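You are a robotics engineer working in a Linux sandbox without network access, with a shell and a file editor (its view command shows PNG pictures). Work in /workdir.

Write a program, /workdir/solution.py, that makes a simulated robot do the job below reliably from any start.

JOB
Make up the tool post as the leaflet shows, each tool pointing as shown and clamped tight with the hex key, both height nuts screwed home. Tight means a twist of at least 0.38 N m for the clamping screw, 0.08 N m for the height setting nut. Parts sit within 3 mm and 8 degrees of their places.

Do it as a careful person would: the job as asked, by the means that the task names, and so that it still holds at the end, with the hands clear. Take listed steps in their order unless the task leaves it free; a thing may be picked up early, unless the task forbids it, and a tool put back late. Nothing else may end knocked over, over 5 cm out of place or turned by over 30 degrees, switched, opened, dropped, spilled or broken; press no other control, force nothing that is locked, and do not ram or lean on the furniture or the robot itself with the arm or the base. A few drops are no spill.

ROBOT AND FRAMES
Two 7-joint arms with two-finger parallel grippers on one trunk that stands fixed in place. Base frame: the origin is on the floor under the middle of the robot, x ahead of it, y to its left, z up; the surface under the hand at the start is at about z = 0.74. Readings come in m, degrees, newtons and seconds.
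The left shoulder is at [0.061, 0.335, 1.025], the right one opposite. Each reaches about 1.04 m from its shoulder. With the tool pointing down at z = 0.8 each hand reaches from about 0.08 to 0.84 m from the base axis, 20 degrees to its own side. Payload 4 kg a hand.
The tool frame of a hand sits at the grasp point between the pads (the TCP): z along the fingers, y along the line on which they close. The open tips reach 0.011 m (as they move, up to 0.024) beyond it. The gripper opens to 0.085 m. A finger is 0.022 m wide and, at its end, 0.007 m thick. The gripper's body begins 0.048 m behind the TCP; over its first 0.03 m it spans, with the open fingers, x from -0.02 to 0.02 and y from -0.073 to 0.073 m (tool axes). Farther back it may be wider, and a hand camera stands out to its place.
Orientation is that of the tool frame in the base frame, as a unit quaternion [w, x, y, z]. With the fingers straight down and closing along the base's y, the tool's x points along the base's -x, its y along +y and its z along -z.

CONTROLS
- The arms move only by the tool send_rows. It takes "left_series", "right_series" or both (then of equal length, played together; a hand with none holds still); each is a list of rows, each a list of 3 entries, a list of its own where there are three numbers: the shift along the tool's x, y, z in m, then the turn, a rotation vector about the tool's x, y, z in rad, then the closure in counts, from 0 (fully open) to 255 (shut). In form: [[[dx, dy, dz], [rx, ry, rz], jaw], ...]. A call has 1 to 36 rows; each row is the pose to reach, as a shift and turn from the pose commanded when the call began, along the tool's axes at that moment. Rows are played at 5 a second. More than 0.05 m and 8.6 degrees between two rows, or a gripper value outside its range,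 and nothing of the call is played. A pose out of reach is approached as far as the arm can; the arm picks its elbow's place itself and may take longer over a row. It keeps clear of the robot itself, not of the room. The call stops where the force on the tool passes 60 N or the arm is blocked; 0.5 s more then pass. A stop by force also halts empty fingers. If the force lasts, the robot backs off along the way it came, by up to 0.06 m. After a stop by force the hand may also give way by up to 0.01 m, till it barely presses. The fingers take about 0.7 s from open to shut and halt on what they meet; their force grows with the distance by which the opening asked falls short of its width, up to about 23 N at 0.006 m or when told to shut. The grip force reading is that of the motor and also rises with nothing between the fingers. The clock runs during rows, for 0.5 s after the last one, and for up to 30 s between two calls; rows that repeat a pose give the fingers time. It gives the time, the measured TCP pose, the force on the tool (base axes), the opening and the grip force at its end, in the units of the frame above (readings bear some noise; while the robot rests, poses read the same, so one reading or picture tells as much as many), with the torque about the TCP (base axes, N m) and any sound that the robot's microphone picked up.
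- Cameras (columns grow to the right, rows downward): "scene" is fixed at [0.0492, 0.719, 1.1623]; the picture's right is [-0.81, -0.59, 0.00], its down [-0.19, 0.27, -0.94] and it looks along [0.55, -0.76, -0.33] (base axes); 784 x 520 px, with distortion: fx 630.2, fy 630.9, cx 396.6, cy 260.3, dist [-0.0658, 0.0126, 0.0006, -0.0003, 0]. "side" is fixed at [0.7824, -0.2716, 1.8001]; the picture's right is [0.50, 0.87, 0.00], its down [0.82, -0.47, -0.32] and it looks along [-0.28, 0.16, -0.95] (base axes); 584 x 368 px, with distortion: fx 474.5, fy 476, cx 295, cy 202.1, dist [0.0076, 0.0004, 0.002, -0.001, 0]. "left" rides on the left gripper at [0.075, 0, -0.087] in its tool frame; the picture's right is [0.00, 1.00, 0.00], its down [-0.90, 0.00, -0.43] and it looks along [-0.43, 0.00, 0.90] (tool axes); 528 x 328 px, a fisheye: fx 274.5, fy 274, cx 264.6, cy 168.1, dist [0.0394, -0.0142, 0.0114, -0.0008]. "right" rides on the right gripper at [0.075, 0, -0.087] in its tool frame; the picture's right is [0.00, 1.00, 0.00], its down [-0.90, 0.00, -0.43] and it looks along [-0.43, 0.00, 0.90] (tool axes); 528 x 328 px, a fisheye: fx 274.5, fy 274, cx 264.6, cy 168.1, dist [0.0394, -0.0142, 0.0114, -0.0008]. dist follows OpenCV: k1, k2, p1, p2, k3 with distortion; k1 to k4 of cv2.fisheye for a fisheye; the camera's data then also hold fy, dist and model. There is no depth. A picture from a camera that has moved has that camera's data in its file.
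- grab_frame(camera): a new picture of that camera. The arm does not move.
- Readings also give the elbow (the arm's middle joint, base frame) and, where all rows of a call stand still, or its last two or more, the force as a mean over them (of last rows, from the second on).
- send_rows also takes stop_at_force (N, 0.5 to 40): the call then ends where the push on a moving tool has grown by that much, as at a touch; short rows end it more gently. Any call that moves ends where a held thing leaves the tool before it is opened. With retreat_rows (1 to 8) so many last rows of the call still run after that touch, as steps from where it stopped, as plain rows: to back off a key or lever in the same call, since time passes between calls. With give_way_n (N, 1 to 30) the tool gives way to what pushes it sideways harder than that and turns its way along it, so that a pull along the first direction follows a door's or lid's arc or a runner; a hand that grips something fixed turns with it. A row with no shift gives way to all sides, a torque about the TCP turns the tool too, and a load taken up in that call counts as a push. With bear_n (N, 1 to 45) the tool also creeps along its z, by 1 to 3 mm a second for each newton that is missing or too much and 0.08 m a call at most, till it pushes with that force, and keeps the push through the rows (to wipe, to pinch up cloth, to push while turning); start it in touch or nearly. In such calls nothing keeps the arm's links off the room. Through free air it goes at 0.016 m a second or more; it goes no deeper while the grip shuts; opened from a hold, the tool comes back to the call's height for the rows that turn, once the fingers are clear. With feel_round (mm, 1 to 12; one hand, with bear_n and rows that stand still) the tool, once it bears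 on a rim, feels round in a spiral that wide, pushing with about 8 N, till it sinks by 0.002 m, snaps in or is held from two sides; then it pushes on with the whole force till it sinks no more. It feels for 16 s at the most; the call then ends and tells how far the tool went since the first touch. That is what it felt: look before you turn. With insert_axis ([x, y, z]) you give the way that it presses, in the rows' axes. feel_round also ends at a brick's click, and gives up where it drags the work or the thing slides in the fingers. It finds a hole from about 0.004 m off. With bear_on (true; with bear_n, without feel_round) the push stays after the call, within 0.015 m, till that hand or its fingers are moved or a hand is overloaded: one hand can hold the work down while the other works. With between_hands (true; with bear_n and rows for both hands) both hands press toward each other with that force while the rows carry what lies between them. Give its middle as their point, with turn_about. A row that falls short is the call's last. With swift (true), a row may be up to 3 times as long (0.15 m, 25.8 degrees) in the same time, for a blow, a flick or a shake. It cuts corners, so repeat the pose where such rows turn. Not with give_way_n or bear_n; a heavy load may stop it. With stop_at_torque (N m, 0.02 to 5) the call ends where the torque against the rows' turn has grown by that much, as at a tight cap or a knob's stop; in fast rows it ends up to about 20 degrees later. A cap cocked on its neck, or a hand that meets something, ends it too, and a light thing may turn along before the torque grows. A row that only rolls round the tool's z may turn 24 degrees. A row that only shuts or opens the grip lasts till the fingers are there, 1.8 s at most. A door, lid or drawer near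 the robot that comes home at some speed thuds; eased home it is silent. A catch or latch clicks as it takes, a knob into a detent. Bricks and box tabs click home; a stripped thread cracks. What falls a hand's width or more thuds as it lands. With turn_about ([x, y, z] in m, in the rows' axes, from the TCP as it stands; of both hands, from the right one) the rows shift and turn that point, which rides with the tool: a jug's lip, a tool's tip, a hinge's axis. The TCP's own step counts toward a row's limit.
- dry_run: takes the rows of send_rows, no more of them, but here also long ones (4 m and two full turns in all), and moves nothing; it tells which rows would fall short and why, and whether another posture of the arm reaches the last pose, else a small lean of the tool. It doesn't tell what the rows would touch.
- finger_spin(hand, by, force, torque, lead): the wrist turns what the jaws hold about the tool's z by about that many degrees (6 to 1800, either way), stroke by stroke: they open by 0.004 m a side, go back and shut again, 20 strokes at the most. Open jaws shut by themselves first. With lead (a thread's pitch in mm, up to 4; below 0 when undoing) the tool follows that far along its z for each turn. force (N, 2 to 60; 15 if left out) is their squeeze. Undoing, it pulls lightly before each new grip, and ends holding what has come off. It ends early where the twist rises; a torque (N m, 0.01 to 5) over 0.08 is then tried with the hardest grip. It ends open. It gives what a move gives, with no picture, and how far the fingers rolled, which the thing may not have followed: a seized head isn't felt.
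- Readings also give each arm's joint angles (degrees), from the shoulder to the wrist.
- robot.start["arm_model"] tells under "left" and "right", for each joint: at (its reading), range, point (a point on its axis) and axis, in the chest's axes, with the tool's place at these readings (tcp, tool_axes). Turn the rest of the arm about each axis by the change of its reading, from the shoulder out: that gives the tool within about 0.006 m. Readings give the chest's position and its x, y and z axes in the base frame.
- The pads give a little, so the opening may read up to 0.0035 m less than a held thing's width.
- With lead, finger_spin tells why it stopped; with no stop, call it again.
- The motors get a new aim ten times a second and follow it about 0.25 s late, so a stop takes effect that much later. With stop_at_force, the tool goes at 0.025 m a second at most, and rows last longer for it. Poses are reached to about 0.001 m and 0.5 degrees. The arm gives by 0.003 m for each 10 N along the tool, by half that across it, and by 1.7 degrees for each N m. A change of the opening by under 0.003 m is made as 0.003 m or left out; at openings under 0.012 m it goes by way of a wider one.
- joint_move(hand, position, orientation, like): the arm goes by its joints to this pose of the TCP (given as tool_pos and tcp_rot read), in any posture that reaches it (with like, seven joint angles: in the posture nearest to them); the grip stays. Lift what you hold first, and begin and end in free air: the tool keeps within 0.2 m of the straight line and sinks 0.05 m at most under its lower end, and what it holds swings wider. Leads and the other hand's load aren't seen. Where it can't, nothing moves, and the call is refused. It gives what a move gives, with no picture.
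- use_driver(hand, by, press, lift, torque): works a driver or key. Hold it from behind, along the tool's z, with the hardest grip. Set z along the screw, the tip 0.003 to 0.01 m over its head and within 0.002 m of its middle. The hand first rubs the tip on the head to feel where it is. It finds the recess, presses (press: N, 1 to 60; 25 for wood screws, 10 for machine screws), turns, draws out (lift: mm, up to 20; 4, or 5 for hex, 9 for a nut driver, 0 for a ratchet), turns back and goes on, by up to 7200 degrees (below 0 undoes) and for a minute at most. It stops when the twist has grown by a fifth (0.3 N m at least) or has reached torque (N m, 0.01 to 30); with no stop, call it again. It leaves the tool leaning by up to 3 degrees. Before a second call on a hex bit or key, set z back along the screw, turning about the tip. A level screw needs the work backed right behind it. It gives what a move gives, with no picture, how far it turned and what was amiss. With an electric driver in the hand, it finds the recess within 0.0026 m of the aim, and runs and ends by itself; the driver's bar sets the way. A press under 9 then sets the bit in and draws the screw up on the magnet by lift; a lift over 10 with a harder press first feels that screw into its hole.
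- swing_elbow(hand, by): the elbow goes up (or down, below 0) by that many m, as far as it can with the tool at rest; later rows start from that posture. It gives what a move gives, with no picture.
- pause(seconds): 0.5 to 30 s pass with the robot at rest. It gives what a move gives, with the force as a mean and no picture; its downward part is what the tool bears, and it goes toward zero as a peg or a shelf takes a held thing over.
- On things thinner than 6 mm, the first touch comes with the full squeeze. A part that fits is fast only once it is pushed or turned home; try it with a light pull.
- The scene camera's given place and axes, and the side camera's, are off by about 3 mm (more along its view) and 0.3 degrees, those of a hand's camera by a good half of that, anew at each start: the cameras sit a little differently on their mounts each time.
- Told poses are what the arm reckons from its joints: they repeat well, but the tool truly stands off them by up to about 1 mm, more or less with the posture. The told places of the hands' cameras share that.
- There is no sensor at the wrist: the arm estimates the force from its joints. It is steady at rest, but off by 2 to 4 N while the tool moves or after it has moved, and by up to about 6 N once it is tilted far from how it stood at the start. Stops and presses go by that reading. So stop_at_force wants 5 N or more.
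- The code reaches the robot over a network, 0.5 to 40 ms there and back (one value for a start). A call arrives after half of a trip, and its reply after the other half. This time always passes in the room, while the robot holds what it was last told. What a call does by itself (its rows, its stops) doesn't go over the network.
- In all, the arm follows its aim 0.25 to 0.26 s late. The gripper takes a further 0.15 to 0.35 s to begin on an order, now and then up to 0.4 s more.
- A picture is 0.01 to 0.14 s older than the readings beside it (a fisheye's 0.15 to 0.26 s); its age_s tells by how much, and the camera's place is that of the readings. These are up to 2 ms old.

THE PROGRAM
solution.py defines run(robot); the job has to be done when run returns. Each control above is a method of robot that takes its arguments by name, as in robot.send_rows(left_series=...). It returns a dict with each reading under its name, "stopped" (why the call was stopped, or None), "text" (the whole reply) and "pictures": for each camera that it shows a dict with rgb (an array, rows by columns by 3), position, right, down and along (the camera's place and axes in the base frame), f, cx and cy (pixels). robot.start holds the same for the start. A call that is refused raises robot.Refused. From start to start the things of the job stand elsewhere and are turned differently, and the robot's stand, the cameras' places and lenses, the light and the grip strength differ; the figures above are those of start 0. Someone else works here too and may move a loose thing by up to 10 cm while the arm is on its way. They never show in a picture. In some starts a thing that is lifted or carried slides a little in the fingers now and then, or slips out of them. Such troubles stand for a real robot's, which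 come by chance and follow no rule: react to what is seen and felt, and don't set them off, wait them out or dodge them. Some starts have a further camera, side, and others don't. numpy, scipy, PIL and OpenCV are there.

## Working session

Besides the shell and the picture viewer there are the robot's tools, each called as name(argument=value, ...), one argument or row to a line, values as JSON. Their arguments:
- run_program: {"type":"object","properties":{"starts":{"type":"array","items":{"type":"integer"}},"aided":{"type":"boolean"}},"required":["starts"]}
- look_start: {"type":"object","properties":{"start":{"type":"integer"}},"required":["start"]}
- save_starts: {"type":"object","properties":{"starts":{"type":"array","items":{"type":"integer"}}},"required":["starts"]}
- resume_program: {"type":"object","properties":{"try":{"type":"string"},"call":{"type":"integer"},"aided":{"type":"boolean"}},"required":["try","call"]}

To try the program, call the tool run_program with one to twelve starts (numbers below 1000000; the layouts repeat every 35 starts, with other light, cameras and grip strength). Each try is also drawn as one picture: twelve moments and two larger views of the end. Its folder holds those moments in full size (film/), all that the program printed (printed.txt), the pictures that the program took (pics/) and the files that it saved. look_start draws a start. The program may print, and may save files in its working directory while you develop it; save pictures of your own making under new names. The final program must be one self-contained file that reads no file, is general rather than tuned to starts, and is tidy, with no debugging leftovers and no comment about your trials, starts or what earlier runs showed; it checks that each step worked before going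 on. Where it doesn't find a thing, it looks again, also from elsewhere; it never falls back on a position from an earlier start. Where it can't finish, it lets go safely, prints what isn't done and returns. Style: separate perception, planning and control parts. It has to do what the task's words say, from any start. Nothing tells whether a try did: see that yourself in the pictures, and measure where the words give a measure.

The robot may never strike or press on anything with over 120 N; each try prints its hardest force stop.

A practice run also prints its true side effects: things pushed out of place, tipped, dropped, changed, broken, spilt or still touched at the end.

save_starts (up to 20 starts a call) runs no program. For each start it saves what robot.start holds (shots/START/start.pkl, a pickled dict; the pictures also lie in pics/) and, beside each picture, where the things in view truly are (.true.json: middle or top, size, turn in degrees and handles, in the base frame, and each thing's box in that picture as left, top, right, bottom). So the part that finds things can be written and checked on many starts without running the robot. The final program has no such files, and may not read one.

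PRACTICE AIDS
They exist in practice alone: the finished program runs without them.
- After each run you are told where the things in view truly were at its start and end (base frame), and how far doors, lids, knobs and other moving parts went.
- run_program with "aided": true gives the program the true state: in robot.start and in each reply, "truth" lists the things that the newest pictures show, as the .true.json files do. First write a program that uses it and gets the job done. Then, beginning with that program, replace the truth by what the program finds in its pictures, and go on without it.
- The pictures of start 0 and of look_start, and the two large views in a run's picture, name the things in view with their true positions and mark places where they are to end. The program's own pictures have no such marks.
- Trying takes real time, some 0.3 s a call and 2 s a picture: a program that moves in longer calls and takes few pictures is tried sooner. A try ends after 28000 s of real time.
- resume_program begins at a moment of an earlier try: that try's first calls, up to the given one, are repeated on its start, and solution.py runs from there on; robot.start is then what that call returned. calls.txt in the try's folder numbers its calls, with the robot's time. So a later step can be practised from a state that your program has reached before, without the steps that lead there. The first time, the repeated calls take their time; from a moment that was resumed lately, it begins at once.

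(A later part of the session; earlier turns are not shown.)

```bash
cd /workdir && sed -n 26,88p src/30_parts.py; cat src/70_crew.py src/72_handling.py
```

```text
    return [Stance(pitch, roll, floors=floors, leaning=True) for pitch, roll in slants]


PLUNGERS = Kind(PLUNGER, 2, COPPER, (15, 24), [Stance(period=180), Stance(90, period=90), *leaning((30, 0), (0, 30))],
                [rot(Z, a) @ rot(X, b) for a in (0, 180) for b in (0, 90, 180, 270)])
SPINDLES = Kind(SPINDLE, 2, SILVER, (18, 27, 42, 54),
                [Stance(period=60), Stance(82), Stance(180, period=1),
                 *leaning((15, 0), (65, 0), (100, 0))], [rot(Z, 60 * k) for k in range(6)])
HOLDERS = Kind(HOLDER, 2, DARK, (36, 45), [Stance(), Stance(90), Stance(-90), Stance(roll=90),
                                           *leaning((16, 0), (-16, 0), (0, 9), (0, -9), floors=(0, 5))])
TOOLS = Kind(TOOL, 2, DARK, (12, 21, 27), [Stance(floors=(0, BOARD_TOP, 16)), *leaning((7, 0), (-7, 0), (15, 0))])
SCREWS = Kind(SCREW, 4, SILVER, (9, 18, 27, 39), [Stance(period=1), Stance(180, period=1),
                                                  Stance(82), *leaning((60, 0), (105, 0))], round_=True)
NUTS = Kind(NUT, 2, SILVER, (21, 30, 39), [Stance(period=1), Stance(180, period=1), Stance(98),
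                                           *leaning((20, 0), (75, 0), (115, 0))], round_=True)
KEYS = Kind(KEY, 1, DARK, (6, 15, 21), [Stance(roll=roll, floors=(0, BOARD_TOP, 16)) for roll in (90, -90)]
            + leaning((0, 80), (0, 100), (0, -80), (0, -100), floors=(0, 8)))
KINDS = (HOLDERS, TOOLS, KEYS, NUTS, SPINDLES, PLUNGERS, SCREWS)


class Part(Body):
    def __init__(self, kind, T):
        super().__init__(kind.shape, T)
        self.kind, self.match, self.evidence = kind, 0.0, 0.0
        self.seat = None    # where on the block it has been fitted
        self.views = []     # close views of it as it lies now
        self.failures = collections.Counter()    # of the grasps that were tried on it


def best_views(views, body, count, others=()):
    """The views that show most of a body."""
    points = apply(body.T, body.shape.middle + 0.5 * (body.shape.skin[::max(1, len(body.shape.skin) // 12)] - body.shape.middle))
    worth = []
    for view in views:
        seen = view.contains(view.project(points))
        seen[seen] = ~view.hidden(points[seen], others)
        worth.append(seen.mean() / np.linalg.norm(view.eye - body.middle) ** 2)
    return [views[k] for k in np.argsort(worth)[::-1][:count] if worth[k] > 0.3 * max(worth)]


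def refit(body, views, shift_mm, turn_degrees, others=(), reaches=(4, 2.5, 1.5), slack=0.3):
    """Fit a body to the views; gives the covariance. The cameras may give way by `slack` millimetres meanwhile."""
    moves = Freedom(pose(body.middle), shift_mm, turn_degrees)
    links = [Link(body, view, [moves], [Freedom(None, slack, slack / 10)], others) for view in views]
    spread = adjust(links, reaches)[:6, :6] if links else np.eye(6)
    body.match, body.evidence = agreement(body, views, others)
    for link in links:
        link.view.T = link.view_start
    return spread


def flat_pose(part, others, bench):
    """The pose near its own in which a part lies flat on the bench, on a board or in a socket; None if it leans."""
    up = part.T[2, :3]
    ups = [twin[:3, :3] @ stance.rotation[2] for stance in part.kind.stances if not stance.leaning for twin in part.kind.twins]
    if part.kind.tints is SILVER:
        ups = [math.hypot(*u[:2]) * level(heading(up)) + u[2] * Z for u in ups]
    nearest = min(ups, key=lambda u: angle(u, up))
    T = turned(part.T, spin(swing(part.T[:3, :3] @ nearest, Z)), part.middle)
    socketed = any(np.linalg.norm((T - socket)[:2, 3]) < 0.004 for body in others for _, socket in sockets_of(body))
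    drops = bench + MM * np.array([SOCKET_FLOOR] if socketed else [0, BOARD_TOP, 16]) - apply(T, part.shape.corners)[:, 2].min()
    drop = drops[np.argmin(abs(drops))]
    return shifted(T, drop * Z) if angle(nearest, up) < 7 and abs(drop) < 0.003 else None


class Scout:
    """Both arms and what they know: moving about freely, and looking for things."""

    def __init__(self, robot):
        readings = dict(robot.start)
        self.robot, self.arms = robot, [Arm(robot, side, readings) for side in ('left', 'right')]
        self.world, self.searches = World(BENCH), 0

    def other(self, arm):
        return self.arms[arm is self.arms[0]]

    def arm_near(self, point):
        return self.arms[bool(point[1] < 0)]

    def terrain(self, but=()):
        return Terrain(self.world.obstacles([*but, *(arm.held for arm in self.arms)]), BENCH)

    def park(self, arm):
        """Take a hand aside, and turn its arm over if the shoulder is bent the awkward way."""
        stand = pose([0.42, arm.sign * 0.52, 1.05], rot(Z, arm.sign * 130) @ DOWN)
        if np.abs(arm.T - stand).max() > 0.02:
            arm.travel(stand, self.terrain())
        joints = arm.reading('joint angles')
        if joints[1] < -3 or abs(joints[0]) > 120:
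            arm.call('joint_move', hand=arm.side, position=arm.reading('tool_pos'), orientation=arm.reading('tcp_rot'),
                     like=[-20, 20, 0, 90, 0, 70, joints[6]])

    def go(self, arm, goal, width=None):
        """Bring one hand to a pose, with the other out of its way."""
        self.park(self.other(arm))
        arm.travel(goal, self.terrain(), width)

    def view_from(self, arm, choices):
        """A picture from the easiest of some poses, given with their costs; None if none is within reach."""
        width = None if arm.held else 0.08
        terrain, load = self.terrain(), load_of(arm, width)
        costs = arm.reach.strain([T for T, _ in choices]) + [cost for _, cost in choices]
        for k in np.argsort(costs)[:np.isfinite(costs).sum()]:
            T = choices[k][0]
            if terrain.gap(apply(T, load), 12) > 0.015 and plan_route(arm, T, terrain, width):
                self.go(arm, T, width)
                return arm.look()
        return None

    def close_views(self, arm, target, count, distance=0.17, facing=None):
        """Pictures of one spot from places well apart; with `facing`, from that side of it."""
        poses = [(camera_pose(target, azimuth, dip, distance + more), abs(dip - 68) / 60 + 25 * more)
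                 for azimuth in range(0, 360, 20) for dip in (45, 55, 65, 75, 90, 105, 120) for more in (0, 0.025, 0.06)]
        if facing is not None:
            poses = [(T, cost + 6 * max(0.0, 0.6 + (T @ CAMERA)[:3, 2] @ facing)) for T, cost in poses]
        views = []
        for _ in range(count):
            turns = abs(arm.reach.posture([T for T, _ in poses])[2] - arm.roll) / 400
            repeats = [sum(3 * max(0, 1 - np.linalg.norm((T @ CAMERA)[:3, 3] - view.eye) / 0.09) for view in views)
                       for T, _ in poses]
            view = self.view_from(arm, [(T, cost + turn + repeat) for (T, cost), turn, repeat in zip(poses, turns, repeats)])
            views += [view] if view else []
        return views

    def overhead_views(self, arm, spots, height):
        views = [self.view_from(arm, [(camera_pose([x, y, BENCH], azimuth, dip, height), abs(dip - 90) / 30 + (azimuth != 180))
                                      for azimuth in (180, 90, 270, 0) for dip in (60, 75, 90, 100, 110, 120)])
                 for x, y in spots]
        return [view for view in views if view]

    def sweep(self, arm, middle, height=0.28):
        """Pictures from above of the arm's half of the bench."""
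        ys = [middle[1] + arm.sign * (0.065 + 0.13 * k) for k in range(4)]
        return self.overhead_views(arm, [(middle[0] - 0.15 + 0.03 * (-1) ** k, y) for k, y in enumerate(ys[::-1])]
                                   + [(middle[0] + 0.05 - 0.03 * (-1) ** k, y) for k, y in enumerate(ys)], height)

    def survey(self):
        """Find the block, the cameras' true seats, the fixtures and the loose parts."""
        world = self.world = World(BENCH)
        for arm in self.arms:
            self.park(arm)
        pictures = [View(picture) for picture in self.robot.start['pictures'].values()]
        middle = spot_block(pictures, BENCH)
        if middle is None:
            middle = spot_block([view for arm in self.arms for view in self.overhead_views(
                arm, [(x, arm.sign * 0.1) for x in (0.5, 0.62)], 0.42)], BENCH)
        if middle is None:
            raise Trouble('the block is not to be seen')
        middle += 0.012 * X
        world.block, world.leaflet = Body(BLOCK, pose(middle)), Body(LEAFLET, pose(middle + 0.1 * X))
        views, rounds = [], []
        for arm in self.arms:
            arm.mount = np.eye(4)
            views += self.sweep(arm, middle)
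            rounds.append([self.view_from(arm, [
                (camera_pose(middle + 0.06 * Z, azimuth + aside, dip, 0.2), abs(aside) / 100 + abs(dip - 70) / 100)
                for dip in (65, 75, 85, 95, 105) for aside in (0, -20, 20)]) for azimuth in (70, 140, 220, 290)])
        if not world.find_block(views, middle):
            raise Trouble('the block is not to be seen')
        for arm, round_ in zip(self.arms, rounds):
            own = [view for view in views if view.arm is arm]
            arm.mount = calibrate(world.block, [view for view in round_ if view] + best_views(own, world.block, 2))
            for view in own:
                view.T = view.told @ arm.mount
        world.home = world.block.T
        world.find_fixtures(views)
        world.parts = world.find_parts(world.lacking(), views, *world.bounds())
        note('survey', {k.name: n for k, n in world.lacking().items() if n}, len(world.fixtures), world.block.T[:3, 3] / MM)

    def loose(self):
        return [part for part in self.world.parts if not part.seat and all(arm.held is not part for arm in self.arms)]

    def look_over(self, views, low, high):
        """Between two corners, forget the loose parts that the views do not show, and look for all that are lacking."""
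        world = self.world
        for body in world.fixtures:
            if between(body.middle, low, high):
                refit(body, best_views(views, body, 5), (1.5, 1.5, 0.01), (0.01, 0.01, 1), world.bodies([body]), (7, 4, 2.5, 1.5))
        for part in self.loose():
            others = world.bodies([part])
            if between(part.middle, low, high) and agreement(part, best_views(views, part, 4, others), others)[0] < 0.8 * part.kind.seen:
                note('gone', part.kind.name, part.middle / MM)
                world.parts.remove(part)
        found = world.find_parts(world.lacking(), views, low, high)
        world.parts += found
        note('found', [(p.kind.name, p.middle / MM, round(p.match, 2)) for p in found], {k.name: n for k, n in world.lacking().items() if n})

    def search_near(self, point, radius):
        arm = self.arm_near(point)
        spots = [(point + radius / 2 * level(a))[:2] for a in (45, 135, 225, 315)]
        views = self.overhead_views(arm, spots, 0.16 + radius / 2)
        views += self.close_views(arm, np.r_[point[:2], BENCH], 2, 0.16 + radius / 2)
        self.look_over(views, point - radius, point + radius)

    def search_all(self):
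        """Look over the whole bench again, each time from other places."""
        self.searches += 1
        middle = self.world.home[:3, 3] + 0.04 * level(137 * self.searches)
        self.look_over([view for arm in self.arms for view in self.sweep(arm, middle, 0.23)], *self.world.bounds())

    def look_for(self, part, everywhere):
        """Look for a missing part about its last place. A fitted one that is nowhere else is to be checked again."""
        world = self.world
        world.parts = [p for p in world.parts if p is not part]
        lacking = world.lacking()[part.kind]
        try:
            self.search_near(part.middle, 0.13)
            if everywhere and world.lacking()[part.kind] >= lacking:
                self.search_all()
        finally:
            if part.seat and world.lacking()[part.kind] >= lacking:
                world.parts.append(part)
        for found in self.loose():
            if found.kind is part.kind and np.linalg.norm(found.middle - part.middle) < 0.008:
                found.failures = part.failures

    def inspect(self, arm, part):
        views = self.close_views(arm, part.middle, 2)
        before = part.middle    # dev
        refine(part, views, self.world.bodies([part]), BENCH)
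        note('inspect', part.kind.name, (part.middle - before) / MM, part.match, view=views[0], bodies=[part])
        if part.match < part.kind.seen:
            raise Missing(part)
        part.views = views

    def sight(self, view):
        """Take the block's place afresh from a picture by the hand that is to work on it."""
        before = self.world.block.T    # dev
        found = self.world.track_block(view)
        note('block', (self.world.block.T - before)[:3, 3] / MM, self.world.block.match, view=view, bodies=[self.world.block, *self.world.parts])
        if not found:
            self.find_block_again(self.world.block.T[:3, 3])
            raise Trouble('the block was not where it had been')

    def find_block_again(self, point):
        arm = self.arm_near(point)
        views = self.overhead_views(arm, [(point + [x, y, 0])[:2] for x in (-0.09, 0) for y in (-0.06, 0.06)], 0.3)
        point = spot_block(views, BENCH)
        if point is None or not self.world.find_block(views, point):
            raise Trouble('the block is not to be seen')


class Porter(Scout):
    """Fetching parts: picking, putting down, and handing over."""

    def gauge(self, arm, *views):
        """Measure how the part sits in the fingers, and notice if it has slid.

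        A hand's own camera sees a long part edge on, and cannot tell that; the other hand's can.
        """
        part, views = arm.held, views or [arm.look()]
        across = views[0].arm is not arm
        others = self.world.bodies([part]) + [Body(hand_shape(round(arm.width / MM)), arm.T)] * across
        held = (part, arm.T, arm.grasp, arm.first_grip, views, others)
        best = gauge_grip(*held, (1.2, 0.7, 1.0), 1.5) if across else gauge_grip(*held)
        if best.match < 0.65 and (across or part.kind not in (TOOLS, KEYS)):
            slid = gauge_slide(*held)
            note('slid?', best.match, slid.match)
            if slid.match > best.match + 0.12:
                best, arm.first_grip = slid, inverse(arm.T) @ slid.T
        change = inverse(arm.T) @ best.T @ inverse(arm.grip)    # dev
        note('gauge', (apply(change, apply(arm.grip, part.shape.middle)) - apply(arm.grip, part.shape.middle)) / MM, np.degrees(rotvec(change[:3, :3])), best.match, view=views[0], bodies=[best, *others[-1:]])
        part.T, part.match, arm.grip = best.T, best.match, inverse(arm.T) @ best.T

    def pick(self, arm, part, grasp):
        terrain, goal = self.terrain([part]), part.T @ grasp.T
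        slack = min((0.016, 0.011, SLACK), key=lambda s: terrain.crowding(goal, grasp.width, grasp.width + s))
        up = -downhill(goal)
        part.failures[grasp] += 1
        self.go(arm, shifted(goal, 0.035 * up), grasp.width + slack)
        view, others = arm.look(), self.world.bodies([part])
        views, part.views = [view, *part.views], []
        refine(part, views, others, BENCH)
        refit(part, [view], (0.6, 0.6, 0.1), (0.1, 0.1, 1), others, (4, 2.5, 1.5), slack=0.05)
        note('hover', (part.T @ grasp.T - goal)[:3, 3] / MM, part.match, view=view, bodies=[part])
        if part.match < 0.85 * part.kind.seen:
            raise Missing(part)
        if arm.push(part.T @ grasp.T, 12, step=0.02) > 0.002 or not arm.take(part, grasp):
            arm.set_jaw(jaw_for(grasp.width + slack))
            arm.move(0.04 * up)
            raise Trouble(f'the fingers did not get hold of the {part.kind.name}')
        note('took', arm.width / MM, grasp.width / MM, arm.reading('grasp_force'))
        arm.play([shifted(arm.T, z * MM * Z) for z in (2, 5, 9, 13, 17, 22, 28, 38, 50, 50, 50)])
        self.gauge(arm)
        part.failures[grasp] -= 1

    def put_down(self, arm, T):
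        self.go(arm, arm.carrying(shifted(T, 0.025 * Z)))
        self.gauge(arm)
        arm.glide(arm.carrying(shifted(T, 0.006 * Z)), step=0.01)
        arm.push(arm.carrying(shifted(T, -0.5 * MM * Z)), 6, step=0.002)
        arm.held.T = T
        arm.release()
        arm.play([shifted(arm.T, z * MM * Z) for z in (4, 10, 20, 40)])

    def hand_over(self, taker, grasp, T):
        giver = self.other(taker)
        part = giver.held
        self.go(giver, giver.carrying(T))
        goal = part.T @ grasp.T
        aside = unit(np.cross(np.cross(goal[:3, 2], giver.T[:3, 2]), goal[:3, 2]))
        taker.travel(shifted(goal @ pose(-0.07 * Z), 0.05 * aside), self.terrain(), grasp.width + 0.03)
        views = [taker.look()]
        taker.glide(goal @ pose(-0.055 * Z), step=0.02, rest=2)
        self.gauge(giver, *views, taker.look())
        taker.set_jaw(jaw_for(grasp.width + 0.014))
        taker.glide(part.T @ grasp.T @ pose(-0.045 * Z), step=0.02)
        if part.match < part.kind.seen or taker.push(part.T @ grasp.T, 12, step=0.02) > 0.002 or not taker.take(part, grasp):
            taker.set_jaw(jaw_for(grasp.width + 0.014))
            taker.glide(taker.T @ pose(-0.07 * Z), step=0.02)
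            raise Trouble(f'the {part.kind.name} could not be handed over')
        note('took', taker.width / MM, grasp.width / MM, taker.force, giver.force)
        giver.release(0.014)
        giver.glide(giver.T @ pose(-0.07 * Z), step=0.02)
        self.gauge(taker)

    def free_spots(self, part, keep_clear=()):
        world = self.world
        terrain = Terrain([*world.obstacles([part]), *keep_clear], BENCH)
        middle = world.home[:3, 3]
        return terrain.free_spots([world.front, middle[1] - 0.48], middle + [0.1, 0.48, 0], FOOTPRINTS[part.kind], 10)

    def spare(self, kind, point):
        """The part of a kind that is in a hand, or else the loose one nearest to a point."""
        for _ in range(2):
            parts = [part for part in self.world.parts if part.kind is kind and not part.seat]
            if parts:
                return min(parts, key=lambda part: np.linalg.norm(part.middle - point) + (part in self.loose()))
            self.search_all()
        raise Trouble(f'no {kind.name} is to be seen')

    def bring(self, part, goal):
        """Get a part into a grasp that can take it to its goal; gives that last step."""
        for _ in range(10):
            cost, steps = Planner(self.arms, self.terrain([part]), part, goal, self.free_spots(part)).solve()
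            note('plan', part.kind.name, cost, steps=steps)
            if steps and steps[0].action == 'place':
                return steps[0]
            action, arm, grasp, T = steps[0] if steps else (None, self.arm_near(part.middle), None, None)
            if action == 'pass':
                self.hand_over(arm, grasp, T)
            elif action == 'put':
                self.put_down(arm, T)
            elif part not in self.loose():
                raise Trouble(f'there is no way on with the {part.kind.name}')
            elif not part.views:
                self.inspect(arm, part)
            elif action == 'pick' and sum(part.failures.values()) < 2:
                part.T = T
                self.pick(arm, part, grasp)
            else:
                self.push_free(part)
        raise Trouble(f'the {part.kind.name} did not get into the right grasp')

    def push_free(self, part):
        """Push a part that the fingers cannot get at into the open; it then has to be looked for again."""
        part.failures.clear()
        push = plan_push(self.arms, part, self.terrain([part]), self.terrain(), self.world.front)
        if push:
            arm, start, shift = push
            self.go(arm, shifted(start, 0.035 * Z), 0.0)
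            if arm.push(start, 8, step=0.01) < 0.004:
                arm.push(shifted(arm.T, shift), 10)
                arm.move(-0.003 * unit(shift))
            note('pushed', shift / MM, (arm.T - start)[:3, 3] / MM)
            arm.move(0.04 * Z)
        raise Missing(part)

    def lay_aside(self, part, keep_clear=()):
        places = resting_places(part.kind, self.free_spots(part, keep_clear))
        step = self.bring(part, Goal(places, resting_leads(part.kind)))
        self.put_down(step.arm, step.T)

    def upright(self, arm, tips, width, yaws=range(0, 360, 15), but=()):
        """The easiest pose that has the fingers straight down with their tips at a point."""
        poses = [pose(tips + tip_reach(width / MM) * MM * Z, rot(Z, yaw) @ DOWN) for yaw in yaws]
        terrain = self.terrain(but)
        costs = arm.reach.strain(poses) + abs(arm.reach.posture(poses)[2] - arm.roll) / 400
        return poses[np.argmin(costs + [min(terrain.crowding(T, width), 9) for T in poses])]

    def feel_height(self, arm, top, force=8):
        """Press the shut fingers on a spot; tells by how much it stands higher than it should."""
        goal = self.upright(arm, top + 0.014 * Z, 0)
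        self.go(arm, goal, 0.0)
        arm.push(shifted(goal, -0.019 * Z), force, step=0.003)
        error = arm.T[2, 3] - goal[2, 3] + 0.014
        note('height', error / MM, arm.force)
        arm.glide(goal, step=0.01)
        return error
```

```bash
cd /workdir && cat src/80_fitting.py src/90_job.py
```

```text
# ======================================================================================================
# The job
# ======================================================================================================

class Seat:
    """The place of a part in the block's frame, as the leaflet shows it; a turn by `period` degrees leaves it the same."""

    def __init__(self, kind, side, position, yaw=0, period=360):
        self.kind, self.side = kind, side
        self.poses = [pose(np.array(position) * MM, rot(Z, yaw + more)) for more in range(0, 360, period)]
        self.T = self.poses[0]
        row = '' if kind is not SCREWS else 'far ' if position[0] > 0 else 'near '
        self.name = f'the {row}{"left" if side > 0 else "right"} {kind.name}'


SEATS = [*[Seat(PLUNGERS, side, (0, side * 41, 46), -90 * side) for side in BOTH],
         *[Seat(SPINDLES, side, (0, side * 21, 48), 30, 60) for side in BOTH],
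         *[Seat(HOLDERS, side, (0, side * 60, 30.3), 90 * side) for side in BOTH],
         *[Seat(TOOLS, side, (side * 8, side * 67.3, 39), 90 - 90 * side) for side in BOTH],
         *[Seat(SCREWS, side, (x, side * 68.5, 52), 0, 30) for side in BOTH for x in (26, -26)],
         *[Seat(NUTS, side, (0, side * 56, 76.5), 0, 30) for side in BOTH]]
SCREW_SEATS = [seat for seat in SEATS if seat.kind is SCREWS]

HOLDER_TOP = 30.3 + HOLDER_HEIGHT
SCREW_SINK, NUT_SINK, THREAD = 0.0075, 0.0073, 1.25    # how far each runs down its thread; the pitch in millimetres


class Fitter(Porter):
    """Putting each kind of part in its seat."""

    def place(self, seat):
        return self.world.block.T @ seat.T

    def fetch(self, seat, via, leads=None, height=0.0):
        """Get hold of a part for a seat; gives the arm, and the pose in the block's frame that the part is to take."""
        part = self.spare(seat.kind, self.place(seat)[:3, 3] + seat.side * 0.2 * Y)
        block = self.world.block.T
        places = [shifted(block @ T, height * Z) for T in seat.poses]
        step = self.bring(part, Goal(places, leads or fitting_leads(seat.kind), block[:3, :3] @ via))
        return step.arm, shifted(inverse(block) @ step.T, -height * Z)

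    def line_up(self, arm, T):
        """Bring the held part to a pose in the block's frame, and take a last look at both."""
        self.go(arm, arm.carrying(self.world.block.T @ T))
        view = arm.look()
        self.sight(view)
        self.gauge(arm, view)

    def insert(self, arm, T, out, mouth, depth, spiral, play=0.0015):
        """Slide the held part towards the pose T, against the direction `out` (both in the block's frame).

        It meets its hole at the distance `mouth` from there, and has to get to the distance `depth`.
        """
        self.line_up(arm, shifted(T, (mouth + 0.009) * out))
        place, out = self.world.block.T @ T, self.world.block.T[:3, :3] @ out
        start = arm.carrying(shifted(place, (mouth + 0.003) * out))
        arm.glide(start, step=0.005, rest=2)

        def short():
            return (arm.held.T - place)[:3, 3] @ out - depth

        arm.move(-short() * out, step=0.003, stop_at_force=7)
        note('insert', (inverse(self.world.block.T) @ arm.held.T)[:3, 3] / MM, short() / MM)
        for _ in range(2):
            if short() > play:
                arm.play([arm.T] * 10, bear_n=8, feel_round=spiral, insert_axis=(-out @ arm.T[:3, :3]).tolist())
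                note('felt', (inverse(self.world.block.T) @ arm.held.T)[:3, 3] / MM, short() / MM)
            if short() > play:
                arm.push(shifted(arm.T, -short() * out), 10)
        if short() > play:
            arm.move((mouth + 0.009 - depth - short()) * out, step=0.004)
            raise Trouble(f'the {arm.held.kind.name} did not go in')

    def let_go(self, arm, seat, T, slack=SLACK):
        part = arm.held
        arm.release(slack)
        part.seat, part.T = seat, self.world.block.T @ T
        return part

    def examine(self, arm, part, shift_mm, facing=None, shape=None, spot=None):
        """Look at a fitted part, or at that `shape` of it; gives the view, and its shift from the seat in the block's frame."""
        views = self.close_views(arm, part.middle if spot is None else apply(part.T, spot), 1, 0.16, facing)
        if not views:
            raise Trouble(f'the {part.kind.name} cannot be looked at')
        self.sight(views[0])
        body = Body(shape or part.shape, part.T)
        refit(body, views, shift_mm, 1, self.world.bodies([part]), (6, 4, 2.5, 1.5), slack=0.1)
        part.T, part.match = body.T, body.match
        error = (inverse(self.world.block.T) @ part.T - part.seat.T)[:3, 3]
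        note('examine', error / MM, part.match, view=views[0], bodies=[body, *self.world.bodies([part])])
        return views[0], error

    def fitted(self, seat):
        return next((part for part in self.world.parts if part.seat is seat), None)

    def fit_plunger(self, seat):
        out = seat.side * Y
        if not self.fitted(seat):
            arm, T = self.fetch(seat, 0.017 * out)
            self.insert(arm, T, out, 0.02, 0.012, 3, play=0.002)
            arm.push(shifted(arm.T, -0.005 * self.world.block.T[:3, :3] @ out), 6, step=0.002)
            note('deeper', (inverse(self.world.block.T) @ arm.held.T)[:3, 3] / MM, arm.force)
            self.let_go(arm, seat, T)
            arm.move(self.world.block.T[:3, :3] @ out * 0.022)
        self.press_flush(self.fitted(seat))

    def press_flush(self, plunger):
        """Push a plunger home with the side of the shut fingers, and see that it fills its hole."""
        block, side = self.world.block.T, plunger.seat.side
        out, face = side * block[:3, 1], apply(block, np.array([0, side * 50.9, 48]) * MM)
        arm = self.arm_near(face)
        goal = self.upright(arm, face + 0.032 * out, 0, [heading(out), heading(-out)])
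        self.go(arm, goal, 0.0)
        proud = arm.push(shifted(goal, -0.023 * out), 8) - 0.002
        note('flush', proud / MM, arm.force)
        arm.glide(goal, step=0.01)
        plunger.T = self.place(plunger.seat)
        view, _ = self.examine(arm, plunger, 0.3, out)
        warmth = view.sample(view.tint, view.project(apply(plunger.T, PLUNGER_FACE))[None])[0, :, 1].mean()
        note('warmth', warmth)
        if warmth < 0.25:
            raise Missing(plunger)
        if proud > 0.0015:
            raise Trouble('the plunger stands proud')

    def fit_spindle(self, seat):
        if not self.fitted(seat):
            arm, T = self.fetch(seat, 0.035 * Z)
            self.insert(arm, T, Z, 0.0276, arm.grasp.lead[2, 3], 3, play=0.002)
            on_flats = arm.width < 0.0145
            self.let_go(arm, seat, T)
            arm.move(0.03 * Z)
        else:
            arm, on_flats = self.arm_near(self.place(seat)[:3, 3]), False
        spindle = self.fitted(seat)
        self.examine(arm, spindle, 1)
        if spindle.match < 0.3:
            raise Missing(spindle)
        if not on_flats:
            self.square_up(spindle)

    def square_up(self, spindle):
        """Feel for the flats of a spindle's head, and turn them as the leaflet shows."""
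        place = self.place(spindle.seat)
        arm = self.arm_near(place[:3, 3])
        square = self.upright(arm, apply(place, 0.037 * Z), 0.021, [heading(place[:3, 0]) + a for a in range(0, 360, 60)], [spindle])
        self.go(arm, shifted(square, 0.02 * Z), 0.021)
        arm.push(square, 10)
        for turn in (0, 16, -16, 30, 8, -8, 23, -23):
            arm.glide(turned(square, rot(Z, turn), square[:3, 3]))
            arm.set_jaw(SHUT)
            on_flats = 0.012 < arm.width < 0.0146
            note('square', turn, arm.width / MM)
            if on_flats:
                arm.glide(square, turn=4, rest=2)
            arm.set_jaw(jaw_for(0.021))
            if on_flats:
                break
        arm.move(0.02 * Z)
        if not on_flats:
            raise Trouble('the spindle could not be turned square')

    def fit_holder(self, seat):
        if not self.fitted(seat):
            arm, T = self.fetch(seat, 0.047 * Z)
            self.insert(arm, T, Z, 0.0457, 0.006, 3, play=0.003)
            self.let_go(arm, seat, T, 0.01)
            arm.move(0.02 * Z)
        stud = apply(self.place(seat), np.array([STUD_X, 0, 55]) * MM)
        height = self.feel_height(self.arm_near(stud), stud, 12)
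        if height < -0.003:
            raise Missing(self.fitted(seat))
        if height > 0.002:
            raise Trouble('the holder has not slid home')

    def fit_tool(self, seat):
        if not self.fitted(seat):
            self.slot_tool(seat)
        tool = self.fitted(seat)
        arm = self.arm_near(self.place(seat)[:3, 3])
        for beyond in (-MM, 0.0, MM):
            self.nudge_tool(arm, tool, beyond)
            view, error = self.examine(arm, tool, (2.5, 1.5, 0.3), Z, TOOL_ENDS, INSERT[0])
            note('insert shows', insert_shows(tool, [view], ()))
            if tool.match < 0.3 or insert_shows(tool, [view], ()) < 0:
                raise Missing(tool)
            if np.linalg.norm(error) < 0.0022:
                return
        raise Trouble('the tool does not lie in its place')

    def bed_tool(self, arm, T):
        """Press the held tool on its holder's top, which lays it level in the fingers and tells how high it hangs."""
        along = arm.grasp.point[0] * X
        bed = pose(np.array([-30, np.sign(T[1, 3]) * 71, HOLDER_TOP]) * MM, T[:3, :3]) @ pose(-along)
        self.go(arm, self.world.block.T @ shifted(bed, 0.035 * Z) @ arm.grasp.T)
        view = arm.look()
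        self.sight(view)
        self.gauge(arm, view)
        bed = self.world.block.T @ bed
        slid = apply(arm.grasp.T @ arm.grip, arm.grasp.point)[0] - along[0]
        arm.glide(shifted(bed @ arm.grasp.T, 0.012 * Z), step=0.008)
        left = arm.push(shifted(bed @ arm.grasp.T, -0.004 * Z), 8, step=0.003)
        note('bed', left / MM - 4, slid / MM, arm.force)
        rise = arm.T[2, 3] - (bed @ arm.grasp.T)[2, 3]
        arm.grip = arm.first_grip = inverse(arm.grasp.T) @ pose([slid, 0, -rise])
        arm.move(0.004 * Z, step=0.002)
        if not 0.002 < left < 0.009:
            arm.move(0.03 * Z)
            self.lay_aside(arm.held)
            raise Trouble('the tool has slid in the fingers')
        return slid

    def slot_tool(self, seat):
        """Swing a tool sideways into its slot, held towards the end that faces the robot; that end goes in first."""
        end = -seat.side
        leads = {grasp: lead for grasp, lead in fitting_leads(TOOLS).items() if grasp.point[0] * end > 0}
        arm, T = self.fetch(seat, np.array([32, seat.side * 8, 63]) * MM, leads)
        slid = self.bed_tool(arm, T)
        lead = shifted(arm.grasp.lead, slid * X)
        pivot = (0.042 * end - 0.008 - lead[0, 3]) * X

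        def aside(out, yaw, rise=0.0):
            swung = shifted(lead @ turned(np.eye(4), rot(Z, -end * yaw), pivot), np.array([0, out, rise]) * MM)
            return arm.carrying(self.world.block.T @ T @ swung)

        width, clear = arm.width, aside(21, 8, 32)
        arm.glide(clear, step=0.008, turn=3)
        for rise in (0, 0.9, -0.9):
            arm.glide(aside(19, 8, rise), step=0.008, rest=2)
            left = arm.push(aside(9, 8, rise), 9)
            if left < 0.002:
                left = arm.push(aside(-0.3, -0.7, rise), 9)
            note('slot', rise, left / MM, (inverse(self.world.block.T) @ arm.held.T)[:3, 3] / MM, arm.width / MM, arm.force)
            if arm.distance(aside(-0.3, -0.7, rise)) < 0.002 and arm.width < width + 0.0006:
                self.let_go(arm, seat, T @ pose(lead[0, 3] * X))
                arm.move(0.035 * Z)
                return
            arm.glide(aside(19, 8, rise), step=0.005)
        arm.glide(clear, step=0.008)
        raise Trouble('the tool did not go into its slot')

    def nudge_tool(self, arm, tool, beyond):
        """Push a tool along its slot, away from the robot, to its place or a little beyond.

        Its square end is pushed with the shut fingers; its point is caught in a gap between them.
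        """
        block, seat = self.world.block.T, tool.seat
        end, y, gap = (-46.0, 68.3, 0.0) if seat.side > 0 else (-56.8, -67.3, 0.005)
        behind = max(0.0, (seat.T - inverse(block) @ tool.T)[0, 3])
        edge = block @ pose(np.array([end, y, 44]) * MM + beyond * X, rot(Y, -10) @ DOWN) @ pose(np.array([11, 0, -tip_reach(0)]) * MM)
        goal, back = min([edge, edge @ pose(rotation=rot(Z, 180))], key=arm.reach.strain), -(behind + 0.011) * block[:3, 0]
        self.go(arm, shifted(goal, back + 0.02 * Z), gap)
        if arm.push(shifted(goal, back), 10, step=0.01) < 0.003:
            arm.push(goal, 10)
            tool.T = shifted(self.place(seat), (arm.T - goal)[:3, 3] @ block[:3, 0] * block[:3, 0])
        note('nudged', (arm.T - goal)[:3, 3] / MM, arm.force, arm.width / MM)
        arm.play([shifted(arm.T, -0.008 * block[:3, 0] + z * Z) for z in (0, 0.01, 0.025)])

    def fit_screw(self, seat):
        height = None
        if not self.fitted(seat):
            arm, T = self.fetch(seat, 0.017 * Z, height=SCREW_SINK + MM)
            self.insert(arm, T, Z, 0.0157, SCREW_SINK - MM, 2.5, play=0.003)
            self.let_go(arm, seat, T)
            height = SCREW_SINK
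        self.run_down(self.fitted(seat), height, 0.0045, lead=1.0)

    def fit_nut(self, seat):
        height = None
        if not self.fitted(seat):
            arm, T = self.fetch(seat, 0.013 * Z, height=NUT_SINK)
            self.start_nut(arm, T)
            self.let_go(arm, seat, T)
            height = NUT_SINK - MM
        self.run_down(self.fitted(seat), height, 0.007, lead=THREAD, torque=0.17)

    def start_nut(self, arm, T):
        """Set the held nut on its stud and turn it until the thread holds against a light pull."""
        self.line_up(arm, shifted(T, 0.02 * Z))
        place = self.world.block.T @ T
        for _ in range(3):
            goal = arm.carrying(shifted(place, (NUT_SINK + 0.005) * Z))
            arm.glide(goal, step=0.005)
            arm.play([turned(goal, rot(Z, turn), place[:3, 3]) for turn in np.linspace(0, arm.roll + 150, 36)[1:]])
            arm.move(-0.007 * Z, step=0.002, stop_at_force=6)
            start = arm.T
            arm.play([shifted(turned(start, rot(Z, -8 * k), place[:3, 3]), 1.3 * MM * max(0.0, 1 - k / 18) * level(50 * k))
                      for k in range(1, 37)], bear_n=5)
            seated, before = arm.T, arm.force
            arm.move(0.004 * Z, step=0.001, stop_at_force=7)
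            rise = arm.T[2, 3] - seated[2, 3]
            note('nut', (inverse(self.world.block.T) @ seated @ arm.grip)[:3, 3] / MM, rise / MM, before, arm.force)
            if rise < 0.003:
                return
            arm.move(0.012 * Z)
            self.gauge(arm)
        raise Trouble('the nut did not catch its thread')

    def run_down(self, part, height, depth, **options):
        """Spin a screw or a nut down with the finger tips, `depth` below its top, until it bears.

        `height` is how far it has to go, if that is known.
        """
        width, length = GRASPS[part.kind][0].width + SLACK, part.shape.corners[:, 2].max()
        for _ in range(4):
            top, stopped = apply(self.place(part.seat), length * Z), None
            arm = self.arm_near(top)
            if height is not None:
                grip = self.upright(arm, top + (height - depth) * Z, width, but=[part])
                there = [a for a in self.arms if angle(a.T[:3, 2], -Z) < 5 and a.distance(grip) < 0.004]
                if there:
                    arm = there[0]
                else:
                    self.go(arm, shifted(grip, 0.02 * Z), width)
                    self.sight(arm.look())
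                    top, before = apply(self.place(part.seat), length * Z), top
                    arm.push(shifted(grip, top - before), 8)
                stopped = any(arm.twirl(1500, **options) for _ in range(4))
                arm.move(0.02 * Z)
            height = self.feel_height(arm, top)
            if height < -0.003:
                raise Missing(part)
            if stopped and height < 0.0015:
                return
        raise Trouble(f'the {part.kind.name} did not run down its thread')


class Job(Mover):
    """The leaflet's steps in their order, each tried again when it goes wrong."""

    def steps(self):
        fit = {PLUNGERS: self.fit_plunger, SPINDLES: self.fit_spindle, HOLDERS: self.fit_holder, TOOLS: self.fit_tool,
               SCREWS: self.fit_screw, NUTS: self.fit_nut}
        fitting = [(f'fit {seat.name}', functools.partial(fit[seat.kind], seat)) for seat in SEATS]
        return [('find the things', self.survey), ('draw the block within reach', self.draw_in), *fitting[:-2],
                *[(f'tighten {seat.name}', functools.partial(self.tighten, seat)) for seat in SCREW_SEATS],
                ('put the key back', self.return_key), *fitting[-2:], ('put the block back', self.push_back)]

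    def attempt(self, name, action, tries=10):
        """Tells whether the action got done."""
        trouble = None
        for failures in range(tries):
            note('STEP', name, failures, job=self)
            try:
                if trouble:
                    self.recover(trouble, failures)
                action()
                return True
            except Trouble as error:
                print(f'{name}: {error}')
                trouble = error
        return False

    def recover(self, trouble, failures):
        if isinstance(trouble, Missing):
            self.look_for(trouble.part, failures > 1)
        elif failures % 2 == 0 and self.world.home is not None:
            self.empty_hands()
            if failures % 4 == 0:
                self.search_all()

    def empty_hands(self):
        for arm in self.arms:
            if arm.held and arm.held.kind is KEYS:
                self.return_key()
            elif arm.held:
                self.lay_aside(arm.held)

    def let_be(self):
        """Put down whatever is held, and take both hands away."""
        if any(arm.held for arm in self.arms):
            self.attempt('put down what is held', self.empty_hands, 2)
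        for arm in self.arms:
            self.attempt(f'take the {arm.side} hand away', functools.partial(self.park, arm), 2)

    def carry_out(self, first=0):
        steps = self.steps()[first:]
        while steps and self.attempt(*steps[0]):
            steps.pop(0)
        self.let_be()
        print('Not done: ' + ', '.join(name for name, _ in steps) if steps else 'The tool post is made up.')


def run(robot):
    Job(robot).carry_out()
```

```bash
cd /workdir && cat src/84_key.py src/86_shove.py src/60_arm.py
```

```text
KEY_DOWN = pose(rotation=rot(Y, 90)) @ pose([-0.0327, 0, -0.0917])    # the key, standing on its short end
SOCKET_DEPTH, LEVER = 0.0047, 0.055
TIGHT = 0.7    # N m on the key; well over what is asked for, as the arm feels it only roughly


class Tightener(Fitter):
    """Work with the hex key."""

    key_home = None

    def head(self, seat):
        return apply(self.place(seat), 0.028 * Z)

    def key_poses(self, seat, height):
        return [pose(self.head(seat) + height * Z, rot(Z, yaw)) @ KEY_DOWN for yaw in range(0, 360, 15)]

    def can_drive(self, arm, seat, shift=0.0):
        return arm.reach.slack(pose(self.head(seat) + 0.065 * Z + shift, DOWN)) > 0.011

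    def take_key(self, arm, seat):
        key = self.spare(KEYS, self.head(seat))
        if self.other(arm).held is key and self.other(arm).grasp is GRASPS[KEYS][0]:
            self.return_key()
        if self.key_home is None:
            self.inspect(self.arm_near(key.middle), key)
            self.key_home = key.T
        self.bring(key, Goal(self.key_poses(seat, 0.005), fitting_leads(KEYS), 0.015 * Z, arm))

    def return_key(self):
        key = self.spare(KEYS, self.world.block.middle)
        if self.key_home is None:
            return
        if key not in self.loose() or np.linalg.norm(key.middle - apply(self.key_home, KEY.middle)) > 0.02:
            step = self.bring(key, Goal([self.key_home], resting_leads(KEYS)))
            self.put_down(step.arm, step.T)
        self.inspect(self.arm_near(key.middle), key)
        if np.linalg.norm(key.middle - apply(self.key_home, KEY.middle)) > 0.02:
            raise Trouble('the key does not lie in its place')

    def tighten(self, seat):
        """Each screw falls to the arm that is nearer to the block if that one reaches it, so the key seldom changes hands."""
        arm = self.arm_near(self.world.home[:3, 3])
        if not all(self.can_drive(arm, s) for s in SCREW_SEATS if s.side == seat.side):
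            arm = self.arm_near(self.head(seat))
        self.take_key(arm, seat)
        self.engage(arm, seat)
        key, axis = arm.held, self.head(seat)
        arm.glide(turned(arm.T, rot(Z, 4), axis), turn=2, rest=2)
        self.stand_key(arm, axis)
        tool = key.T @ arm.grasp.T
        self.grip_key(arm, key, turned(tool, rot(tool[:3, 1], -math.degrees(LEVER / 0.27)), axis + 0.3 * Z))
        twist = self.wrench(arm, axis)
        self.stand_key(arm, axis)
        self.withdraw_key(arm, key, axis)
        if twist < TIGHT:
            raise Trouble('the key did not get the screw tight')

    def engage(self, arm, seat):
        """Get the key's short end into a screw, and turn as far as a grip on the key's bend can."""
        tools = [T @ arm.grasp.T for T in self.key_poses(seat, 0.02)]
        tool = tools[np.argmin(abs(arm.reach.posture(tools)[2] + 75))]
        self.go(arm, tool)
        view = arm.look()
        self.sight(view)
        self.gauge(arm, view)
        tip = apply(arm.held.T @ inverse(KEY_DOWN), np.zeros(3))
        if np.linalg.norm(apply(inverse(arm.T), tip)[:2]) > 0.005:
            self.return_key()
            raise Trouble('the key has turned in the fingers')
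        arm.move(self.head(seat) + 0.005 * Z - tip, step=0.005, rest=2)
        stopped = arm.call('use_driver', hand=arm.side, by=1800, press=10, lift=5, torque=0.6)['stopped'] or ''
        sunk = self.head(seat) - apply(arm.held.T @ inverse(KEY_DOWN), np.zeros(3))
        note('driven', sunk / MM, arm.roll, arm.force, arm.width / MM)
        if 'twist' not in stopped or sunk[2] < 0.4 * SOCKET_DEPTH or np.linalg.norm(sunk[:2]) > 0.005:
            arm.move(0.02 * Z, step=0.004)
            raise Trouble('the key did not get into the screw')

    def stand_key(self, arm, axis):
        """Let go of the key, which stays standing in its screw."""
        key = arm.held
        key.T = pose(axis - SOCKET_DEPTH * Z, rot(Z, heading(np.cross(arm.T[:3, 1], -Z)))) @ KEY_DOWN
        arm.release()

    def grip_key(self, arm, key, tool):
        arm.glide(tool, step=0.01, rest=2)
        taken = arm.take(key, GRASPS[KEYS][0])
        note('key grip', arm.width / MM, arm.force)
        if not taken:
            arm.release()
            arm.move(0.03 * Z)
            raise Missing(key)

    def withdraw_key(self, arm, key, axis):
        """See how the key leans in its screw, take it squarely by the bend again, and draw it out."""
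        arm.move(0.025 * Z)
        tip, across = axis - SOCKET_DEPTH * Z, key.T[:3, 1]
        views = [view for sign in BOTH for view in self.close_views(arm, key.middle, 1, 0.16, unit(sign * across + 0.3 * Z))]
        fits = [Part(KEYS, turned(key.T, rot(Z, yaw) @ rot(across, lean), tip)) for yaw in (-6, 0, 6) for lean in (0, -4)]
        for fit in fits:
            refit(fit, views, 1.5, 2, self.world.bodies([key]), (6, 4, 2.5, 1.5))
        best = max(fits, key=lambda fit: fit.match)
        note('standing', (apply(best.T @ inverse(KEY_DOWN), np.zeros(3)) - tip) / MM, np.degrees(rotvec((inverse(key.T) @ best.T)[:3, :3])), best.match, view=views[0], bodies=[best])
        key.T, tip = best.T, apply(best.T @ inverse(KEY_DOWN), np.zeros(3))
        if best.match < KEYS.seen:
            raise Missing(key)
        tool = key.T @ GRASPS[KEYS][0].T
        tool = turned(tool, spin(swing(tool[:3, 1], tool[:3, 1] * [1, 1, 0])), tool[:3, 3])
        self.go(arm, shifted(tool, 0.03 * Z), 0.018)
        self.grip_key(arm, key, tool)
        arm.grip = arm.first_grip = inverse(arm.grasp.T)
        arm.glide(turned(arm.T, spin(swing(arm.T[:3, 2], -Z)), tip), turn=1.5)
        for turn in (0, 3, -6, 3):
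            arm.glide(turned(arm.T, rot(Z, turn), tip), turn=2)
            if not arm.move(0.012 * Z, step=0.002, stop_at_force=9):
                break
        arm.move(0.012 * Z)

    def wrench(self, arm, axis):
        """Turn the key by its long arm until the screw holds against it; gives the twist that was felt."""
        start, width, idle = arm.T, arm.width, arm.force
        for turn in range(2, 76, 2):
            arm.glide(turned(start, rot(Z, -turn), axis), turn=1.5, rest=2)
            pried = np.clip((arm.width - width) / 0.0015, 0, 1)
            twist = np.cross(arm.T[:3, 3] - axis, arm.force - idle)[2] + pried * 0.018 * arm.reading('grasp_force')
            note('wrench', turn, twist, arm.force - idle, arm.width / MM, arm.reading('moment')[2])
            if twist > TIGHT or arm.roll > 172 or np.linalg.norm((arm.force - idle)[:2]) > 18:
                break
        for _ in range(8):
            arm.glide(turned(arm.T, rot(Z, 3), axis), turn=2, rest=2)
            note('ease', np.cross(arm.T[:3, 3] - axis, arm.force - idle)[2], arm.force - idle, arm.width / MM)
            if np.cross(arm.T[:3, 3] - axis, arm.force - idle)[2] < 0.12:
                break
        return twist


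GIVE = 0.012    # by how much the arm lags behind while it slides the block


class Mover(Tightener):
    """Drawing the block within reach of an upright hand, and putting it back."""

    rest_home = None

    def shove(self, body, face, distance, width, tilt, depth=0.0):
        """Slide a body along the x axis of `face` with two fingers, which bear on it at that pose `depth` above their tips."""
        way = np.sign(distance)
        bearing = pose(np.array([-11 * way, 0, tip_reach(width / MM)]) * MM - depth * Z)
        touch = face @ pose(rotation=rot(Y, -tilt) @ DOWN) @ inverse(bearing)
        back, terrain = -way * 0.008 * face[:3, 0], self.terrain([body])
        choices = [(arm, shifted(touch @ pose(rotation=rot(Z, turn)), back)) for arm in self.arms for turn in (0, 180)]
        arm, start = min(choices, key=lambda choice: min(terrain.crowding(choice[1], width), 20) + sum(
            choice[0].reach.strain(shifted(choice[1], shift)) for shift in (0.03 * Z, distance * face[:3, 0])))
        self.go(arm, shifted(start, 0.03 * Z), width)
        if arm.push(start, 10, step=0.01) > 0.003:
            arm.move(0.03 * Z)
            raise Trouble(f'something is in the way of the hand by the {body.shape.name}')
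        arm.glide(shifted(start, distance * face[:3, 0] - back), step=0.004, rest=5)
        note('shoved', arm.force, (arm.T - start)[:3, 3] / MM, distance / MM)
        moved = (arm.T - start)[:3, 3] @ face[:3, 0] - way * 0.008
        arm.move(2 * back + 0.004 * Z, step=0.005)
        arm.move(0.04 * Z)
        return arm, shifted(body.T, moved * face[:3, 0])

    def shove_block(self, distance):
        world = self.world
        face = world.block.T @ pose(np.array([41.9, 0, BLOCK_TOP] if distance < 0 else [-41.9, 0, 52]) * MM)
        arm, T = self.shove(world.block, face, distance + math.copysign(GIVE, distance), 0.05, 22, 0.022 * (distance < 0))
        world.move_block(T)
        self.find_block_again(T[:3, 3])

    def shove_rest(self, distance):
        """Slide the key's rest, with the key on it, square to its long sides."""
        world, rest = self.world, self.world.rest
        across = rest.T @ pose(rotation=rot(Z, 90 * np.sign(rest.T[0, 1])))
        arm, T = self.shove(rest, across @ pose([-0.035 * np.sign(distance), 0, 0.003]), distance, 0.05, 0)
        for part in self.loose():
            if overlap(part, rest) > -0.003:
                part.T = T @ inverse(rest.T) @ part.T
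        rest.T = T
        refit(rest, self.close_views(arm, rest.middle, 2, 0.22), (4, 4, 0.1), (0, 0, 3), world.bodies([rest]), (9, 6, 3, 1.5))
        note('rest', (rest.T - T)[:3, 3] / MM, rest.match)

    def shortfall(self):
        """By how much the block stands too far off."""
        for pull in np.arange(0, 0.2, 0.003):
            shift = -pull * self.world.block.T[:3, 0]
            if all(any(self.can_drive(arm, seat, shift) for arm in self.arms) for seat in SCREW_SEATS):
                return pull
        raise Trouble('the block is out of reach')

    def draw_in(self):
        world = self.world
        for _ in range(4):
            if not self.shortfall():
                return
            pull = max(self.shortfall() + 0.008, 0.012)
            zone = [Body(BLOCK, world.block.T @ pose(-d * X)) for d in np.arange(pull + 0.015, -0.03, -0.02)]
            push = self.rest_shift(zone[0])
            if push:
                zone += [Body(REST, shifted(world.rest.T, d * X)) for d in (-push - 0.01, 0.03)]
            for part in self.loose():
                if part.kind is not KEYS and not outside(apply(part.T, part.shape.skin), zone, 0.01).all():
                    self.lay_aside(part, zone)
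            if push:
                self.rest_home = world.rest.T if self.rest_home is None else self.rest_home
                self.shove_rest(-push)
            self.shove_block(-pull)
        raise Trouble('the block did not come within reach')

    def rest_shift(self, block):
        """How far the key's rest has to give way to the block."""
        rest = self.world.rest
        if rest is None:
            return 0.0
        corners = apply(inverse(block.T) @ rest.T, REST.skin)
        reach = corners[abs(corners[:, 1]) < 0.09, 0].max(initial=-1) + 0.06
        room = apply(rest.T, REST.corners)[:, 0].min() - self.world.front + 0.015
        return min(reach + 0.005, room) if reach > 0.008 else 0.0

    def push_back(self):
        world = self.world
        for _ in range(3):
            distance = (inverse(world.block.T) @ world.home)[0, 3]
            if distance < 0.02:
                break
            self.shove_block(distance)
        if self.rest_home is not None and np.linalg.norm((self.rest_home - world.rest.T)[:3, 3]) > 0.02:
            self.shove_rest(np.linalg.norm((self.rest_home - world.rest.T)[:3, 3]))
# ======================================================================================================
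# Control
# ======================================================================================================

SHUT = 255


class Trouble(Exception):
    """A step did not go as planned; it may be tried again after a new look."""


class Missing(Trouble):
    """A part is not where it was last seen, or has left the fingers."""

    def __init__(self, part):
        super().__init__(f'a {part.kind.name} is not where it should be')
        self.part = part


def jaw_for(width):
    return int(np.clip(round((0.0853 - width) / 0.000335), 0, SHUT))


class Arm:
    """One arm with its gripper and camera. Every move starts from the measured pose."""

    def __init__(self, robot, side, readings):
        self.robot, self.side, self.readings = robot, side, readings
        self.sign = 1 if side == 'left' else -1
        self.reach = Reach(robot.start['arm_model'][side], np.array(robot.start['chest position']))
        self.mount = np.eye(4)
        self.jaw = jaw_for(self.width)
        self.held = None          # the part in the fingers
        self.grasp = None         # the way it is held
        self.grip = None          # its pose in the tool frame
        self.first_grip = None    # that pose as the fingers shut, or after the last slide

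    def reading(self, name):
        return self.readings[f'{self.side}_{name}']

    @property
    def T(self):
        w, x, y, z = self.reading('tcp_rot')
        return pose(self.reading('tool_pos'), Rotation.from_quat([x, y, z, w]).as_matrix())

    @property
    def width(self):
        return self.reading('width')

    @property
    def force(self):
        return np.array(self.reading('force'))

    @property
    def roll(self):
        return self.reach.roll_sign * self.reading('joint angles')[6]

    def distance(self, T):
        return np.linalg.norm((self.T - T)[:3, 3])

    def carrying(self, T):
        """The pose of the tool that puts the held part at T."""
        return T @ inverse(self.grip)

    def call(self, control, **arguments):
        try:
            reply = getattr(self.robot, control)(**arguments)
        except self.robot.Refused as refusal:
            raise Trouble(f'{control} was refused: {refusal}') from None
        self.readings.update(reply)
        if self.held:
            self.held.T = self.T @ self.grip
            if self.width < 0.4 * self.grasp.width or 'left the tool' in (reply['stopped'] or ''):
                part, self.held = self.held, None
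                raise Missing(part)
        return reply

    def rows(self, poses):
        back = inverse(self.T)
        return [[(back @ T)[:3, 3].tolist(), rotvec((back @ T)[:3, :3]).tolist(), self.jaw] for T in poses]

    def play(self, poses, **options):
        """Run through the poses; tells why the arm was stopped, if it was."""
        for first in range(0, len(poses), 36):
            if first and self.distance(poses[first - 1]) > 0.004:
                return 'the arm fell short'
            stopped = self.call('send_rows', **{f'{self.side}_series': self.rows(poses[first:first + 36])}, **options)['stopped']
            if stopped:
                return stopped
        return None

    def glide(self, goal, step=0.045, turn=7.5, rest=0, **options):
        return self.play(self.reach.line(self.T, goal, self.roll, step, turn)[0] + [goal] * rest, **options)

    def move(self, shift, step=0.01, **options):
        return self.glide(shifted(self.T, shift), step, **options)

    def push(self, goal, force, step=0.004):
        """Move on to a pose until something firm resists; gives the distance that is left."""
        left = np.inf
        for _ in range(4):
            stopped = self.glide(goal, step, 2, stop_at_force=force)
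            before, left = left, self.distance(goal)
            if not stopped or left > before - MM:
                break
        return left

    def travel(self, goal, terrain, width=None):
        """Go to a pose by a free way and come to rest there; once up, the fingers take the given opening."""
        route = plan_route(self, goal, terrain, width)
        if route is None:
            raise Trouble('there is no free way for the hand')
        for stop in route:
            if (np.abs(stop - self.T).max() > 0.002 or stop is goal) and self.glide(stop, rest=2 * (stop is goal)):
                raise Trouble('the hand met something on its way')
            if width is not None:
                self.jaw = jaw_for(width)
        if width is not None and abs(self.width - width) > 0.002:
            self.set_jaw(self.jaw)
        if self.distance(goal) > 0.004 or np.abs(self.T - goal)[:3, :3].max() > 0.04:
            raise Trouble('the hand did not get to its place')

    def set_jaw(self, jaw):
        self.jaw = jaw
        self.call('send_rows', **{f'{self.side}_series': [[[0, 0, 0], [0, 0, 0], jaw]]})

    def take(self, part, grasp):
        """Shut the fingers on a part; tells whether they have met something of its width."""
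        self.set_jaw(SHUT)
        if -0.0035 < self.width - grasp.width < 0.0028:
            self.held, self.grasp = part, grasp
            self.grip = self.first_grip = inverse(self.T) @ part.T
        return self.held is part

    def release(self, slack=SLACK):
        self.held = None
        self.set_jaw(jaw_for(self.width + slack))

    def twirl(self, degrees, **options):
        """Turn what is between the fingers, stroke by stroke; tells why that stopped, if it did."""
        self.held = None
        stopped = self.call('finger_spin', hand=self.side, by=degrees, **options)['stopped']
        self.jaw = jaw_for(self.width)
        return stopped

    def view(self, picture):
        view = View(picture, self.mount, [Body(finger_screen(round(self.width / MM)), self.T)])
        view.arm = self
        return view

    def look(self):
        return self.view(self.robot.grab_frame(camera=self.side)['pictures'][self.side])
```

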